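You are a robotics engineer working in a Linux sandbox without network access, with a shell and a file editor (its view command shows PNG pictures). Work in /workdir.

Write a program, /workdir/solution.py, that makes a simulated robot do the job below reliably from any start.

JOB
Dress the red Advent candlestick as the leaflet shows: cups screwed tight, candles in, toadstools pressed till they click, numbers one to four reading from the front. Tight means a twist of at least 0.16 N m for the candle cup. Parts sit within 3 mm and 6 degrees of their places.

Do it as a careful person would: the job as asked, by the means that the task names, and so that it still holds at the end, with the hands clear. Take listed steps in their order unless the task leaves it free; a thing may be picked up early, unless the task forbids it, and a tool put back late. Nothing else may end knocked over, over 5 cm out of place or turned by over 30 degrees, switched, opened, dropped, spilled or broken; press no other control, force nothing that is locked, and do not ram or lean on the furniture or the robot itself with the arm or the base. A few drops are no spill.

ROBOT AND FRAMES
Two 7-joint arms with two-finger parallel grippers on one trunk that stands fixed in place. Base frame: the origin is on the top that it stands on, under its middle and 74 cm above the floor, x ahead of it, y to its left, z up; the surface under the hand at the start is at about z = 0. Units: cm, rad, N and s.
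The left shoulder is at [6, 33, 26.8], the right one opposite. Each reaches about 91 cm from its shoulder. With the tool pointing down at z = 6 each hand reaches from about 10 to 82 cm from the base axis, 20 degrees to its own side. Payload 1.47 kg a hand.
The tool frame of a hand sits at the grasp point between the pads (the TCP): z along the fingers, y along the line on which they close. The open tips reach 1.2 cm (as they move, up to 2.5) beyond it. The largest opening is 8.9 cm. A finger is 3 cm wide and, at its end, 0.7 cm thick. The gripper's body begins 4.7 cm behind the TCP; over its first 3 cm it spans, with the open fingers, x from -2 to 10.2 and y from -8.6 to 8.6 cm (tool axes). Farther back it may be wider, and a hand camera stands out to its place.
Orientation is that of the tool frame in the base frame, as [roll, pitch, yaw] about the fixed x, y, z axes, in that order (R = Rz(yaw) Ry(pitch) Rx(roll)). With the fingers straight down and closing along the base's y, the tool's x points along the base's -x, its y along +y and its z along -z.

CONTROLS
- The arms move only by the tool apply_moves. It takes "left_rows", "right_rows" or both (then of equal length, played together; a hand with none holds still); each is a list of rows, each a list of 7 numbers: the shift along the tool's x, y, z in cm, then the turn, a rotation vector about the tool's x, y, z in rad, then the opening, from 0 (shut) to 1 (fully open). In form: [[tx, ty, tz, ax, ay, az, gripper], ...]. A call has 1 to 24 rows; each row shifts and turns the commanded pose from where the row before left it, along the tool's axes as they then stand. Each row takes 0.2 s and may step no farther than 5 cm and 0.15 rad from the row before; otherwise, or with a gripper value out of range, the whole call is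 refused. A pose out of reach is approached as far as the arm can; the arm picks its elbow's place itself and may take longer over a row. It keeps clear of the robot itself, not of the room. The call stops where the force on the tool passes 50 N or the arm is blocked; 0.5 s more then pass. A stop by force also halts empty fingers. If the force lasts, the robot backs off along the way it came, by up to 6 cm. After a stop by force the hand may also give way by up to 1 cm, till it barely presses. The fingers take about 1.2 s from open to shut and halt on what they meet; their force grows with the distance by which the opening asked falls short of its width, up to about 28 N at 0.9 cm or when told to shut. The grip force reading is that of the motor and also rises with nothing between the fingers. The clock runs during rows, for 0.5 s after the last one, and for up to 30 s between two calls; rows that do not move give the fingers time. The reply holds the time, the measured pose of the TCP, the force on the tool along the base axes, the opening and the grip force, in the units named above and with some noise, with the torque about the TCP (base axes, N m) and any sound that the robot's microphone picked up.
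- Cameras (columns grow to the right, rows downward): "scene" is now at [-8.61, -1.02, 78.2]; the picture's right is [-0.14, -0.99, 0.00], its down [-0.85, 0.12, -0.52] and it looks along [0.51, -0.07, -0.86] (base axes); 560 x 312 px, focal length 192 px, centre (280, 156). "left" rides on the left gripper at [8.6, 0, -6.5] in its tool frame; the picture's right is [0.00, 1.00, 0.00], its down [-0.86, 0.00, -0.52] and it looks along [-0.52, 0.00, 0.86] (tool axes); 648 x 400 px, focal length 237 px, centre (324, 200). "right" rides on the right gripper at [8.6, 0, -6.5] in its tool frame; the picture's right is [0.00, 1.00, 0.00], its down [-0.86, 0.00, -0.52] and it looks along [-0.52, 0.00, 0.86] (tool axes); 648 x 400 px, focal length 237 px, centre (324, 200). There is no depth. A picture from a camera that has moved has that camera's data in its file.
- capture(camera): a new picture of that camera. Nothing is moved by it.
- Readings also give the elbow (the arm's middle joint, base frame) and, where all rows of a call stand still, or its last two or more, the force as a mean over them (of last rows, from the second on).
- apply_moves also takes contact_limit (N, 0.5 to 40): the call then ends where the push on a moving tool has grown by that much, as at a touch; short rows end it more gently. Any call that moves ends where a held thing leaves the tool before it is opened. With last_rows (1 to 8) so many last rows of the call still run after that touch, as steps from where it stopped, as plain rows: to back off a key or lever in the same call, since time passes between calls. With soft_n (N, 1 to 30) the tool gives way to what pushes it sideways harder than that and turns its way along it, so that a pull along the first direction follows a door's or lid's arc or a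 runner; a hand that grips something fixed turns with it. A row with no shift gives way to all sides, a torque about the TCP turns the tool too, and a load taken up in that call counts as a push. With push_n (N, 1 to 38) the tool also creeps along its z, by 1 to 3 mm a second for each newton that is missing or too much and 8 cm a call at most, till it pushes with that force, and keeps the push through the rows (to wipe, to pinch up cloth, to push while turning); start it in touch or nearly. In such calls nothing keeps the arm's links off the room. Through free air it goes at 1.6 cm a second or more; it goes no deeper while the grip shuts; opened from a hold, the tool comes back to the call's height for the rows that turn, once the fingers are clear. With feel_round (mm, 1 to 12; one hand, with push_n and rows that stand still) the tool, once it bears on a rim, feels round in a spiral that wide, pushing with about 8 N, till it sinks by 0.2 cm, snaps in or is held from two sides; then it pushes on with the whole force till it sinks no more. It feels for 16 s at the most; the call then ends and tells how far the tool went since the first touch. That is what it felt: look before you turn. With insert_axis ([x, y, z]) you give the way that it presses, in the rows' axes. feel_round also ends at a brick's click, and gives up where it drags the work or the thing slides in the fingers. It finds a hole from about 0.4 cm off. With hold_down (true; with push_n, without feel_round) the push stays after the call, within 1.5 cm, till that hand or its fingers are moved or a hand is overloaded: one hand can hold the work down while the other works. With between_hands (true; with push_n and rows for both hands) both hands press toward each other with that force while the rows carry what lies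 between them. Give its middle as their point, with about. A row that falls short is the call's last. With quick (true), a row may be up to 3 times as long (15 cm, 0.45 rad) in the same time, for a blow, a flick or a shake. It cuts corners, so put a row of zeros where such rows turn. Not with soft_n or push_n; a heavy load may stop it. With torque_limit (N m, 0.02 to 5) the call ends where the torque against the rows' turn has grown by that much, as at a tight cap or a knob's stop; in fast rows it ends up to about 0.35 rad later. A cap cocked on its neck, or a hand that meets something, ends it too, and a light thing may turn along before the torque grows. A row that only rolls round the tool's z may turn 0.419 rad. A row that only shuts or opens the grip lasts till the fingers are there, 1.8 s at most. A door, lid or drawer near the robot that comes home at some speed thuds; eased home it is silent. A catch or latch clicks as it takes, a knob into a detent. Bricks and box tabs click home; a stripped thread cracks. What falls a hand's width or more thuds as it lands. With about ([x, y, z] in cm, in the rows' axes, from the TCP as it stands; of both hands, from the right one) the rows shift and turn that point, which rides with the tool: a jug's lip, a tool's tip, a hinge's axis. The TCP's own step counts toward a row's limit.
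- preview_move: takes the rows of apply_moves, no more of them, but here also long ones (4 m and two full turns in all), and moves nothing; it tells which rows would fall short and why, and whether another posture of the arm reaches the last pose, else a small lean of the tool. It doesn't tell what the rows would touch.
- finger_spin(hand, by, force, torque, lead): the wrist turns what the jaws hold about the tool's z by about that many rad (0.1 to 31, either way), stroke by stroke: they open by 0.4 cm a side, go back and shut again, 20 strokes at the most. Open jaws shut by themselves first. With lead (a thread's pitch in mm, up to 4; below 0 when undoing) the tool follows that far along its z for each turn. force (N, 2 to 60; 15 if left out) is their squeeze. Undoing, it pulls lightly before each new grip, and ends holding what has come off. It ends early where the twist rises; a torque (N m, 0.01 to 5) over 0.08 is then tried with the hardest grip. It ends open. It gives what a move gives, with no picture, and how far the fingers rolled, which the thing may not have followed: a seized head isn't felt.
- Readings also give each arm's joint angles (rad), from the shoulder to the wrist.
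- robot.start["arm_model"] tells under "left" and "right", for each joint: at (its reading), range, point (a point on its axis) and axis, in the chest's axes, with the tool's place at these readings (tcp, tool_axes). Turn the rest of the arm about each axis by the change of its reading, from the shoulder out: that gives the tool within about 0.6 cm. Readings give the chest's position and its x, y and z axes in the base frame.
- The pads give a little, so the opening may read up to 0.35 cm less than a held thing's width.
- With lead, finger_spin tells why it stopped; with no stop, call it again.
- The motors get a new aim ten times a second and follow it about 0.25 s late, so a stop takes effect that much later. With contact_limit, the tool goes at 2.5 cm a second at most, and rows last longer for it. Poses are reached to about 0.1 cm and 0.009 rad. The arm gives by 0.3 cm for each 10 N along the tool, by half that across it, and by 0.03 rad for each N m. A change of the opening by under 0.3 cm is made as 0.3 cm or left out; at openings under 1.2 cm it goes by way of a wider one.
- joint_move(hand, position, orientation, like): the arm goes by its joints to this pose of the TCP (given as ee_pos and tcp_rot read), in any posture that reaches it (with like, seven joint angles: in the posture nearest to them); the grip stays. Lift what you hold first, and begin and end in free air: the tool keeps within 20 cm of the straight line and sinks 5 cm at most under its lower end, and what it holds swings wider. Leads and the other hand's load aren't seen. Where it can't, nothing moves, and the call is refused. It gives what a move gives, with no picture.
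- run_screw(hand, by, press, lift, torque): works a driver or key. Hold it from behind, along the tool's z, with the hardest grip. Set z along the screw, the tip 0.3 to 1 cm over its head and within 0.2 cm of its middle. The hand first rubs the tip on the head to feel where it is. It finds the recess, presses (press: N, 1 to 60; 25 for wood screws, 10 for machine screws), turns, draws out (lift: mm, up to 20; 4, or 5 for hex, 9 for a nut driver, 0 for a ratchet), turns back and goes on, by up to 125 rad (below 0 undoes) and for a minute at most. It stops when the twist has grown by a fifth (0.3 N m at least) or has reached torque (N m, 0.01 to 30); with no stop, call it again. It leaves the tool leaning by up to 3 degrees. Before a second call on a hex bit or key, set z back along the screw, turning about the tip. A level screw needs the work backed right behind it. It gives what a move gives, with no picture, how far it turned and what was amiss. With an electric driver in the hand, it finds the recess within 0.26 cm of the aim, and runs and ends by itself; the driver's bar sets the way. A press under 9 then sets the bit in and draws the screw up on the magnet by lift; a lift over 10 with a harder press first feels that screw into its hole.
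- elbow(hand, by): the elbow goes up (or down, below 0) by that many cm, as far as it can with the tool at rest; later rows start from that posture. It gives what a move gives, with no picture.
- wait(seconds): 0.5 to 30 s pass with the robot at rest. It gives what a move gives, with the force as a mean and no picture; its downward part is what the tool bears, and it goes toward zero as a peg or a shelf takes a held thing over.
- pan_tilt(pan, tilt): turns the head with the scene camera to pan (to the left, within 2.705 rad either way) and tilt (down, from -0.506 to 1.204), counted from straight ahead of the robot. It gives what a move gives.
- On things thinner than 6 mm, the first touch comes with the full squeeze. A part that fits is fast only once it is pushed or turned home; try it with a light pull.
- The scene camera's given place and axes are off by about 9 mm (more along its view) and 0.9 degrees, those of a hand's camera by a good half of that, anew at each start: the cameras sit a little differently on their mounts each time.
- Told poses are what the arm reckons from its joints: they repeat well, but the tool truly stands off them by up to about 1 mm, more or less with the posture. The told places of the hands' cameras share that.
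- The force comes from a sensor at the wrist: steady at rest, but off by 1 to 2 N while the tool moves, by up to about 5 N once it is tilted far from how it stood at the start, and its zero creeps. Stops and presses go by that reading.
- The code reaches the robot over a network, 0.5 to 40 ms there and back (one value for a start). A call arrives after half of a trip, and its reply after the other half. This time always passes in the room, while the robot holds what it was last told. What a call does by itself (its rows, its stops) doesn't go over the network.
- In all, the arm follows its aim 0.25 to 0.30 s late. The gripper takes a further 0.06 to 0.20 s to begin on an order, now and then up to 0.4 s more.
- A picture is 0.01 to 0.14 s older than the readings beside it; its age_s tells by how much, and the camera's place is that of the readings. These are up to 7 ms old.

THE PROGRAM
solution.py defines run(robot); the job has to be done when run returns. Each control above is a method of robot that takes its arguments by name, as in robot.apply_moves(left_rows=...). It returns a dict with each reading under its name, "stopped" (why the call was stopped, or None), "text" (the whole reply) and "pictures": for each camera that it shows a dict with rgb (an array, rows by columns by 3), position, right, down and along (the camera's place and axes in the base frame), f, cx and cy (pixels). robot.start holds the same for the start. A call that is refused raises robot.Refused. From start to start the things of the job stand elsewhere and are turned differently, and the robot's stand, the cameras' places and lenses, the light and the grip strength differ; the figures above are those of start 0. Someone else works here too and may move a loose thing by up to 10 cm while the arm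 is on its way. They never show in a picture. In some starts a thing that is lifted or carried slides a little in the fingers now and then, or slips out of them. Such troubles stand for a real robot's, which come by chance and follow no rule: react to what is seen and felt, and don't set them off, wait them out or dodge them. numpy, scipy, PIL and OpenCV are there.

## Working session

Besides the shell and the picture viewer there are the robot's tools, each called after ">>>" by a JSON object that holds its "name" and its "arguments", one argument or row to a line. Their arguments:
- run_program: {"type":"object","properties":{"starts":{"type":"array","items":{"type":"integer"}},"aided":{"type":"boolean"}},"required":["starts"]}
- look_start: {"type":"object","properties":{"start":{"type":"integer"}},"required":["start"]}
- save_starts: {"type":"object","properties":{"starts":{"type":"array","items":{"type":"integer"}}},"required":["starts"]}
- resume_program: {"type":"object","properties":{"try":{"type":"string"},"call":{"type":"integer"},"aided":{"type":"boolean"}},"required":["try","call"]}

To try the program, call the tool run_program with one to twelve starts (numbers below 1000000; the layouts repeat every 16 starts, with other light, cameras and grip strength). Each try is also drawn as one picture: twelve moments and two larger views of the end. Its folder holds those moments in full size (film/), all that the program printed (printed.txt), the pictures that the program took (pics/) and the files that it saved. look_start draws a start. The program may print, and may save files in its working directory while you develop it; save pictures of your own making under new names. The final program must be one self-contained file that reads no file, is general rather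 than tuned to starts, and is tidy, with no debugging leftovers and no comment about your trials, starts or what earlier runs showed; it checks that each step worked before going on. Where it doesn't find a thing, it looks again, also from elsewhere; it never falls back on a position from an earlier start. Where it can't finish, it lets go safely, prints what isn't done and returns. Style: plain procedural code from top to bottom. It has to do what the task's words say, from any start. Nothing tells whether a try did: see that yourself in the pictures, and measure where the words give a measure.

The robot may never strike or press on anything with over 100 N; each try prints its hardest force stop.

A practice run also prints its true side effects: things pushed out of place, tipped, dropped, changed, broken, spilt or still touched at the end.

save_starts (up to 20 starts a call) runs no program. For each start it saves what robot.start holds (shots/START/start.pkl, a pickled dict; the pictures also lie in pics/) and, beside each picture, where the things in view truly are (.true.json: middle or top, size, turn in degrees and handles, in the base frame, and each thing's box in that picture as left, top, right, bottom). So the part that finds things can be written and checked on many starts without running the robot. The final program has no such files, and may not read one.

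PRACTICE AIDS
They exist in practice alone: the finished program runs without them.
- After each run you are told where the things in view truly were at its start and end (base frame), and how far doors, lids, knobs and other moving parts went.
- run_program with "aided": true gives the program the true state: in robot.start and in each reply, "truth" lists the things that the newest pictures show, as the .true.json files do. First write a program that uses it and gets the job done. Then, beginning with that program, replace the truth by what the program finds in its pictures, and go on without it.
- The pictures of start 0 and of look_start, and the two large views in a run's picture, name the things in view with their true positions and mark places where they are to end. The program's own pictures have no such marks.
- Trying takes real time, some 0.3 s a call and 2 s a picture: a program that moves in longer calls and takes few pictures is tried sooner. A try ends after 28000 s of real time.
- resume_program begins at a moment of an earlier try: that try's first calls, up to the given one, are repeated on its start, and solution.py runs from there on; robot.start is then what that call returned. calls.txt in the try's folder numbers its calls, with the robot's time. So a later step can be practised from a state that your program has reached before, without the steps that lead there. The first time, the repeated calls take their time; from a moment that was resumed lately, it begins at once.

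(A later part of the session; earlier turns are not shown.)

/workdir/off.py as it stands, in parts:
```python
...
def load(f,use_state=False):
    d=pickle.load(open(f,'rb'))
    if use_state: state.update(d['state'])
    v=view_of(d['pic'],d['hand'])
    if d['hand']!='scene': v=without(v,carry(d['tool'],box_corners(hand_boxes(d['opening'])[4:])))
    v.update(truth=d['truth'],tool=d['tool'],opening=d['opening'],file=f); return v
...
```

>>> {"name": "run_program", "arguments": {
  "starts": [2,4,8,9,11,12],
  "aided": true
}}

```text
start 2: the program ran to its end; ended at 1592 s after 1155 calls; force stops 0; side effects: none; picture: runs/031_start2/film.png
truly, at the start (base frame, cm): candle trough middle [19.9, 0.2, 3.1], turned -101.0 degrees; advent candle middle [39.2, 30.0, 6.9], turned -90.0 degrees; advent candle middle [39.2, 38.5, 6.9], turned -90.0 degrees; advent candle middle [46.7, 30.0, 6.9], turned -90.0 degrees; advent candle middle [46.7, 38.5, 6.9], turned -90.0 degrees; number one sign middle [31.4, -29.5, 4.2], turned -90.0 degrees; number two sign middle [23.9, -21.0, 4.2], turned -90.0 degrees; number three sign middle [23.9, -29.5, 4.2], turned -90.0 degrees; number four sign middle [31.4, -21.0, 4.2], turned -90.0 degrees; candle cup middle [23.7, 30.0, 2.8], turned -90.0 degrees; candle cup middle [23.7, 38.5, 2.8], turned -90.0 degrees; candle cup middle [31.2, 30.0, 2.8], turned -90.0 degrees; candle cup middle [30.5, 36.9, 2.8], turned -95.0 degrees; wooden toadstool middle [39.9, -18.0, 3.6], turned -90.0 degrees; wooden toadstool middle [39.9, -25.0, 3.6], turned -90.0 degrees; wooden toadstool middle [39.9, -32.0, 3.6], turned -90.0 degrees
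truly, at the end (base frame, cm): candle trough middle [20.0, 0.2, 3.1], turned -101.0 degrees; advent candle middle [39.2, 30.0, 6.9], turned -90.0 degrees; advent candle middle [39.2, 38.5, 6.9], turned -90.0 degrees; advent candle middle [46.7, 30.0, 6.9], turned -90.0 degrees; advent candle middle [46.7, 38.5, 6.9], turned -90.0 degrees; number one sign middle [31.4, -29.5, 4.2], turned -90.0 degrees; number two sign middle [23.9, -21.0, 4.2], turned -90.0 degrees; number three sign middle [23.9, -29.5, 4.2], turned -90.0 degrees; number four sign middle [31.4, -21.0, 4.2], turned -90.0 degrees; candle cup middle [24.3, 12.3, 6.3], turned -132.0 degrees; candle cup middle [22.7, 4.0, 6.3], turned -161.0 degrees; candle cup middle [19.6, -12.5, 6.3], turned 77.0 degrees; candle cup middle [21.2, -4.2, 6.3], turned 117.0 degrees; wooden toadstool middle [28.2, -3.1, 3.4], turned -159.0 degrees; wooden toadstool middle [20.4, 8.7, 5.5], turned -55.0 degrees; wooden toadstool middle [25.6, -5.1, 3.4], turned 15.0 degrees
FAILED toadstool too many surveys
FAILED toadstool no toadstool is to be found
Not done: number one, number two, number three, number four, candle, candle, candle, candle

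start 4: the program ran to its end; ended at 2217 s after 1610 calls; force stops 0; side effects: none; picture: runs/031_start4/film.png
truly, at the start (base frame, cm): candle trough middle [28.9, -0.3, 2.9], turned -176.0 degrees; advent candle middle [38.7, 27.2, 6.9], turned -90.0 degrees; advent candle middle [38.7, 35.7, 6.9], turned -90.0 degrees; advent candle middle [46.2, 27.2, 6.9], turned -90.0 degrees; advent candle middle [46.2, 35.7, 6.9], turned -90.0 degrees; number one sign middle [30.6, -32.3, 4.2], turned -90.0 degrees; number two sign middle [23.2, -23.7, 4.2], turned -90.0 degrees; number three sign middle [23.1, -32.2, 4.2], turned -90.0 degrees; number four sign middle [30.7, -23.8, 4.2], turned -90.0 degrees; candle cup middle [24.7, 28.9, 2.8], turned 6.0 degrees; candle cup middle [23.2, 35.8, 2.8], turned -90.0 degrees; candle cup middle [30.7, 27.2, 2.8], turned -90.0 degrees; candle cup middle [30.7, 35.7, 2.8], turned -90.0 degrees; wooden toadstool middle [36.3, -20.2, 2.4], turned -99.0 degrees; wooden toadstool middle [39.1, -27.8, 3.6], turned -90.0 degrees; wooden toadstool middle [39.1, -34.8, 3.6], turned -90.0 degrees
truly, at the end (base frame, cm): candle trough middle [28.6, -0.4, 2.9], turned -176.0 degrees; advent candle middle [38.7, 27.2, 6.9], turned -90.0 degrees; advent candle middle [38.7, 35.7, 6.9], turned -90.0 degrees; advent candle middle [46.2, 27.2, 6.9], turned -90.0 degrees; advent candle middle [46.2, 35.7, 6.9], turned -90.0 degrees; number one sign middle [30.6, -32.3, 4.2], turned -90.0 degrees; number two sign middle [23.1, -23.8, 4.2], turned -90.0 degrees; number three sign middle [23.1, -32.3, 4.2], turned -90.0 degrees; number four sign middle [30.6, -23.8, 4.2], turned -90.0 degrees; candle cup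 middle [32.9, -2.1, 6.2], turned -23.0 degrees; candle cup middle [16.2, -3.2, 6.1], turned -171.0 degrees; candle cup middle [41.3, -1.5, 6.3], turned -92.0 degrees; candle cup middle [24.6, -2.6, 6.2], turned -172.0 degrees; wooden toadstool middle [37.0, 1.4, 5.5], turned 154.0 degrees; wooden toadstool middle [25.7, 6.8, 3.4], turned -61.0 degrees; wooden toadstool middle [37.3, -0.4, 5.2], turned -54.0 degrees
FAILED toadstool too many surveys
FAILED toadstool the toadstool does not go home
Not done: number one, number two, number three, number four, candle, candle, candle, candle

start 8: the program ran to its end; ended at 1282 s after 1141 calls; force stops 0; side effects: none; picture: runs/031_start8/film.png
truly, at the start (base frame, cm): candle trough middle [25.2, -1.8, 3.1], turned -102.0 degrees; advent candle middle [39.3, 24.2, 6.9], turned -91.0 degrees; advent candle middle [39.4, 32.7, 6.9], turned -91.0 degrees; advent candle middle [46.8, 24.1, 6.9], turned -91.0 degrees; advent candle middle [46.9, 32.6, 6.9], turned -91.0 degrees; number one sign middle [30.6, -35.2, 4.2], turned -91.0 degrees; number two sign middle [23.2, -26.6, 4.2], turned -91.0 degrees; number three sign middle [23.1, -35.1, 4.2], turned -91.0 degrees; number four sign middle [30.7, -26.7, 4.2], turned -91.0 degrees; candle cup middle [23.8, 24.4, 2.8], turned -91.0 degrees; candle cup middle [23.9, 32.9, 2.8], turned -91.0 degrees; candle cup middle [31.3, 24.3, 2.8], turned -91.0 degrees; candle cup middle [32.6, 33.0, 2.8], turned 80.0 degrees; wooden toadstool middle [39.2, -23.8, 3.6], turned -91.0 degrees; wooden toadstool middle [40.7, -29.2, 2.4], turned -26.0 degrees; wooden toadstool middle [40.3, -35.8, 2.1], turned 96.0 degrees
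truly, at the end (base frame, cm): candle trough middle [25.2, -1.8, 3.1], turned -102.0 degrees; advent candle middle [39.3, 24.2, 6.9], turned -91.0 degrees; advent candle middle [39.4, 32.7, 6.9], turned -91.0 degrees; advent candle middle [46.8, 24.1, 6.9], turned -91.0 degrees; advent candle middle [46.9, 32.6, 6.9], turned -91.0 degrees; number one sign middle [30.6, -35.2, 4.2], turned -91.0 degrees; number two sign middle [23.2, -26.6, 4.2], turned -91.0 degrees; number three sign middle [23.1, -35.1, 4.2], turned -91.0 degrees; number four sign middle [30.7, -26.7, 4.2], turned -91.0 degrees; candle cup middle [24.5, -14.5, 6.3], turned 12.0 degrees; candle cup middle [17.6, 36.2, 1.9], turned -178.0 degrees; candle cup middle [29.8, 10.1, 6.3], turned 3.0 degrees; candle cup middle [28.0, 1.9, 6.3], turned -7.0 degrees; wooden toadstool middle [25.8, 6.7, 5.4], turned -134.0 degrees; wooden toadstool middle [24.0, -1.6, 5.5], turned -144.0 degrees; wooden toadstool middle [22.2, -9.7, 5.4], turned 114.0 degrees
FAILED cup the cup does not go home
Not done: number one, number two, number three, number four, candle, candle, candle, candle

start 9: the program ran to its end; ended at 985 s after 750 calls; force stops 0; side effects: none; picture: runs/031_start9/film.png
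truly, at the start (base frame, cm): candle trough middle [26.8, 6.2, 2.9], turned 152.0 degrees; advent candle middle [39.3, 30.8, 6.9], turned -89.0 degrees; advent candle middle [39.1, 39.3, 6.9], turned -89.0 degrees; advent candle middle [46.8, 31.0, 6.9], turned -89.0 degrees; advent candle middle [46.6, 39.5, 6.9], turned -89.0 degrees; number one sign middle [32.6, -28.8, 4.2], turned -89.0 degrees; number two sign middle [24.9, -20.5, 4.2], turned -89.0 degrees; number three sign middle [25.1, -29.0, 4.2], turned -89.0 degrees; number four sign middle [32.4, -20.3, 4.2], turned -89.0 degrees; candle cup middle [23.3, 29.1, 2.8], turned 149.0 degrees; candle cup middle [22.4, 37.5, 2.8], turned 3.0 degrees; candle cup middle [31.3, 30.7, 2.8], turned -89.0 degrees; candle cup middle [32.2, 37.3, 2.8], turned 77.0 degrees; wooden toadstool middle [40.8, -17.1, 3.6], turned -89.0 degrees; wooden toadstool middle [41.0, -24.1, 3.6], turned -89.0 degrees; wooden toadstool middle [38.4, -30.8, 2.4], turned -93.0 degrees
truly, at the end (base frame, cm): candle trough middle [26.7, 6.2, 2.9], turned 151.0 degrees; advent candle middle [39.3, 30.9, 6.9], turned -89.0 degrees; advent candle middle [39.1, 39.3, 6.9], turned -89.0 degrees; advent candle middle [46.8, 31.0, 6.9], turned -89.0 degrees; advent candle middle [46.6, 39.5, 6.9], turned -89.0 degrees; number one sign middle [32.6, -28.8, 4.2], turned -89.0 degrees; number two sign middle [24.9, -20.5, 4.2], turned -89.0 degrees; number three sign middle [25.1, -29.0, 4.2], turned -89.0 degrees; number four sign middle [32.4, -20.3, 4.2], turned -89.0 degrees; candle cup middle [36.8, -1.6, 6.3], turned 130.0 degrees; candle cup middle [14.7, 10.5, 6.1], turned -158.0 degrees; candle cup middle [29.4, 2.4, 6.2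], turned -125.0 degrees; candle cup middle [22.0, 6.5, 6.1], turned 33.0 degrees; wooden toadstool middle [19.9, 11.4, 5.3], turned 43.0 degrees; wooden toadstool middle [34.6, 3.2, 5.5], turned -177.0 degrees; wooden toadstool middle [27.3, 7.2, 5.4], turned 127.0 degrees
Not done: number one, number two, number three, number four, candle, candle, candle, candle

start 11: the program ran to its end; ended at 1894 s after 1309 calls; force stops 0; side effects: none; picture: runs/031_start11/film.png
truly, at the start (base frame, cm): candle trough middle [26.0, -3.9, 2.9], turned 163.0 degrees; advent candle middle [40.0, 28.5, 6.9], turned -90.0 degrees; advent candle middle [40.0, 37.0, 6.9], turned -90.0 degrees; advent candle middle [47.5, 28.5, 6.9], turned -90.0 degrees; advent candle middle [47.5, 37.0, 6.9], turned -90.0 degrees; number one sign middle [32.0, -31.0, 4.2], turned -90.0 degrees; number two sign middle [24.5, -22.5, 4.2], turned -90.0 degrees; number three sign middle [24.5, -31.0, 4.2], turned -90.0 degrees; number four sign middle [32.0, -22.5, 4.2], turned -90.0 degrees; candle cup middle [24.5, 28.5, 2.8], turned -90.0 degrees; candle cup middle [25.7, 35.4, 2.8], turned 148.0 degrees; candle cup middle [33.6, 28.4, 2.8], turned -130.0 degrees; candle cup middle [33.8, 35.9, 2.8], turned 100.0 degrees; wooden toadstool middle [40.5, -19.5, 3.6], turned -90.0 degrees; wooden toadstool middle [38.5, -22.1, 2.4], turned 114.0 degrees; wooden toadstool middle [40.5, -33.5, 3.6], turned -90.0 degrees
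truly, at the end (base frame, cm): candle trough middle [25.9, -3.9, 2.9], turned 163.0 degrees; advent candle middle [40.0, 28.5, 6.9], turned -91.0 degrees; advent candle middle [40.0, 37.0, 6.9], turned -89.0 degrees; advent candle middle [47.5, 28.5, 6.9], turned -90.0 degrees; advent candle middle [47.5, 37.0, 6.9], turned -90.0 degrees; number one sign middle [32.0, -31.0, 4.2], turned -90.0 degrees; number two sign middle [24.5, -22.5, 4.2], turned -90.0 degrees; number three sign middle [24.5, -31.0, 4.2], turned -90.0 degrees; number four sign middle [32.0, -22.5, 4.2], turned -90.0 degrees; candle cup middle [13.3, -2.2, 6.0], turned 18.0 degrees; candle cup middle [37.4, -9.5, 6.3], turned 102.0 degrees; candle cup middle [36.2, 29.8, 2.8], turned -133.0 degrees; candle cup middle [29.3, -7.1, 6.2], turned -11.0 degrees; wooden toadstool middle [38.0, -17.6, 3.3], turned -144.0 degrees; wooden toadstool middle [26.2, -2.7, 5.4], turned -108.0 degrees; wooden toadstool middle [34.3, -5.2, 5.4], turned -107.0 degrees
FAILED cup the cup does not go home
FAILED toadstool no toadstool is to be found
Not done: number one, number two, number three, number four, candle, candle, candle, candle

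start 12: the program ran to its end; ended at 1084 s after 962 calls; force stops 0; side effects: none; picture: runs/031_start12/film.png
truly, at the start (base frame, cm): candle trough middle [23.3, 9.6, 3.1], turned -112.0 degrees; advent candle middle [38.9, 34.8, 6.9], turned -89.0 degrees; advent candle middle [38.7, 43.3, 6.9], turned -89.0 degrees; advent candle middle [46.4, 34.9, 6.9], turned -89.0 degrees; advent candle middle [46.2, 43.4, 6.9], turned -89.0 degrees; number one sign middle [32.2, -24.9, 4.2], turned -89.0 degrees; number two sign middle [24.5, -16.5, 4.2], turned -89.0 degrees; number three sign middle [24.7, -25.0, 4.2], turned -89.0 degrees; number four sign middle [32.0, -16.4, 4.2], turned -89.0 degrees; candle cup middle [23.4, 34.5, 2.8], turned -89.0 degrees; candle cup middle [23.2, 42.0, 2.8], turned -35.0 degrees; candle cup middle [30.9, 34.6, 2.8], turned -89.0 degrees; candle cup middle [30.7, 43.1, 2.8], turned -89.0 degrees; wooden toadstool middle [40.4, -13.2, 3.6], turned -89.0 degrees; wooden toadstool middle [40.6, -20.2, 3.6], turned -89.0 degrees; wooden toadstool middle [43.0, -28.1, 2.4], turned -111.0 degrees
truly, at the end (base frame, cm): candle trough middle [23.3, 9.7, 3.1], turned -112.0 degrees; advent candle middle [38.9, 34.8, 6.9], turned -89.0 degrees; advent candle middle [38.7, 43.3, 6.9], turned -89.0 degrees; advent candle middle [46.4, 34.9, 6.9], turned -89.0 degrees; advent candle middle [46.2, 43.4, 6.9], turned -89.0 degrees; number two sign middle [24.5, -16.5, 4.2], turned -89.0 degrees; number three sign middle [24.7, -25.0, 4.2], turned -89.0 degrees; number four sign middle [32.0, -16.4, 4.2], turned -89.0 degrees; candle cup middle [20.5, -2.7, 6.3], turned -151.0 degrees; candle cup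 middle [29.9, 20.7, 6.3], turned -87.0 degrees; candle cup middle [23.6, 5.1, 6.3], turned -96.0 degrees; candle cup middle [26.8, 12.9, 6.3], turned 163.0 degrees; wooden toadstool middle [13.4, 28.1, 1.2], turned 3.0 degrees; wooden toadstool middle [25.4, 18.0, 5.4], turned -67.0 degrees; wooden toadstool middle [19.1, 2.4, 5.4], turned 5.0 degrees
FAILED toadstool too many surveys
Not done: number one, number two, number three, number four, candle, candle, candle, candle
```

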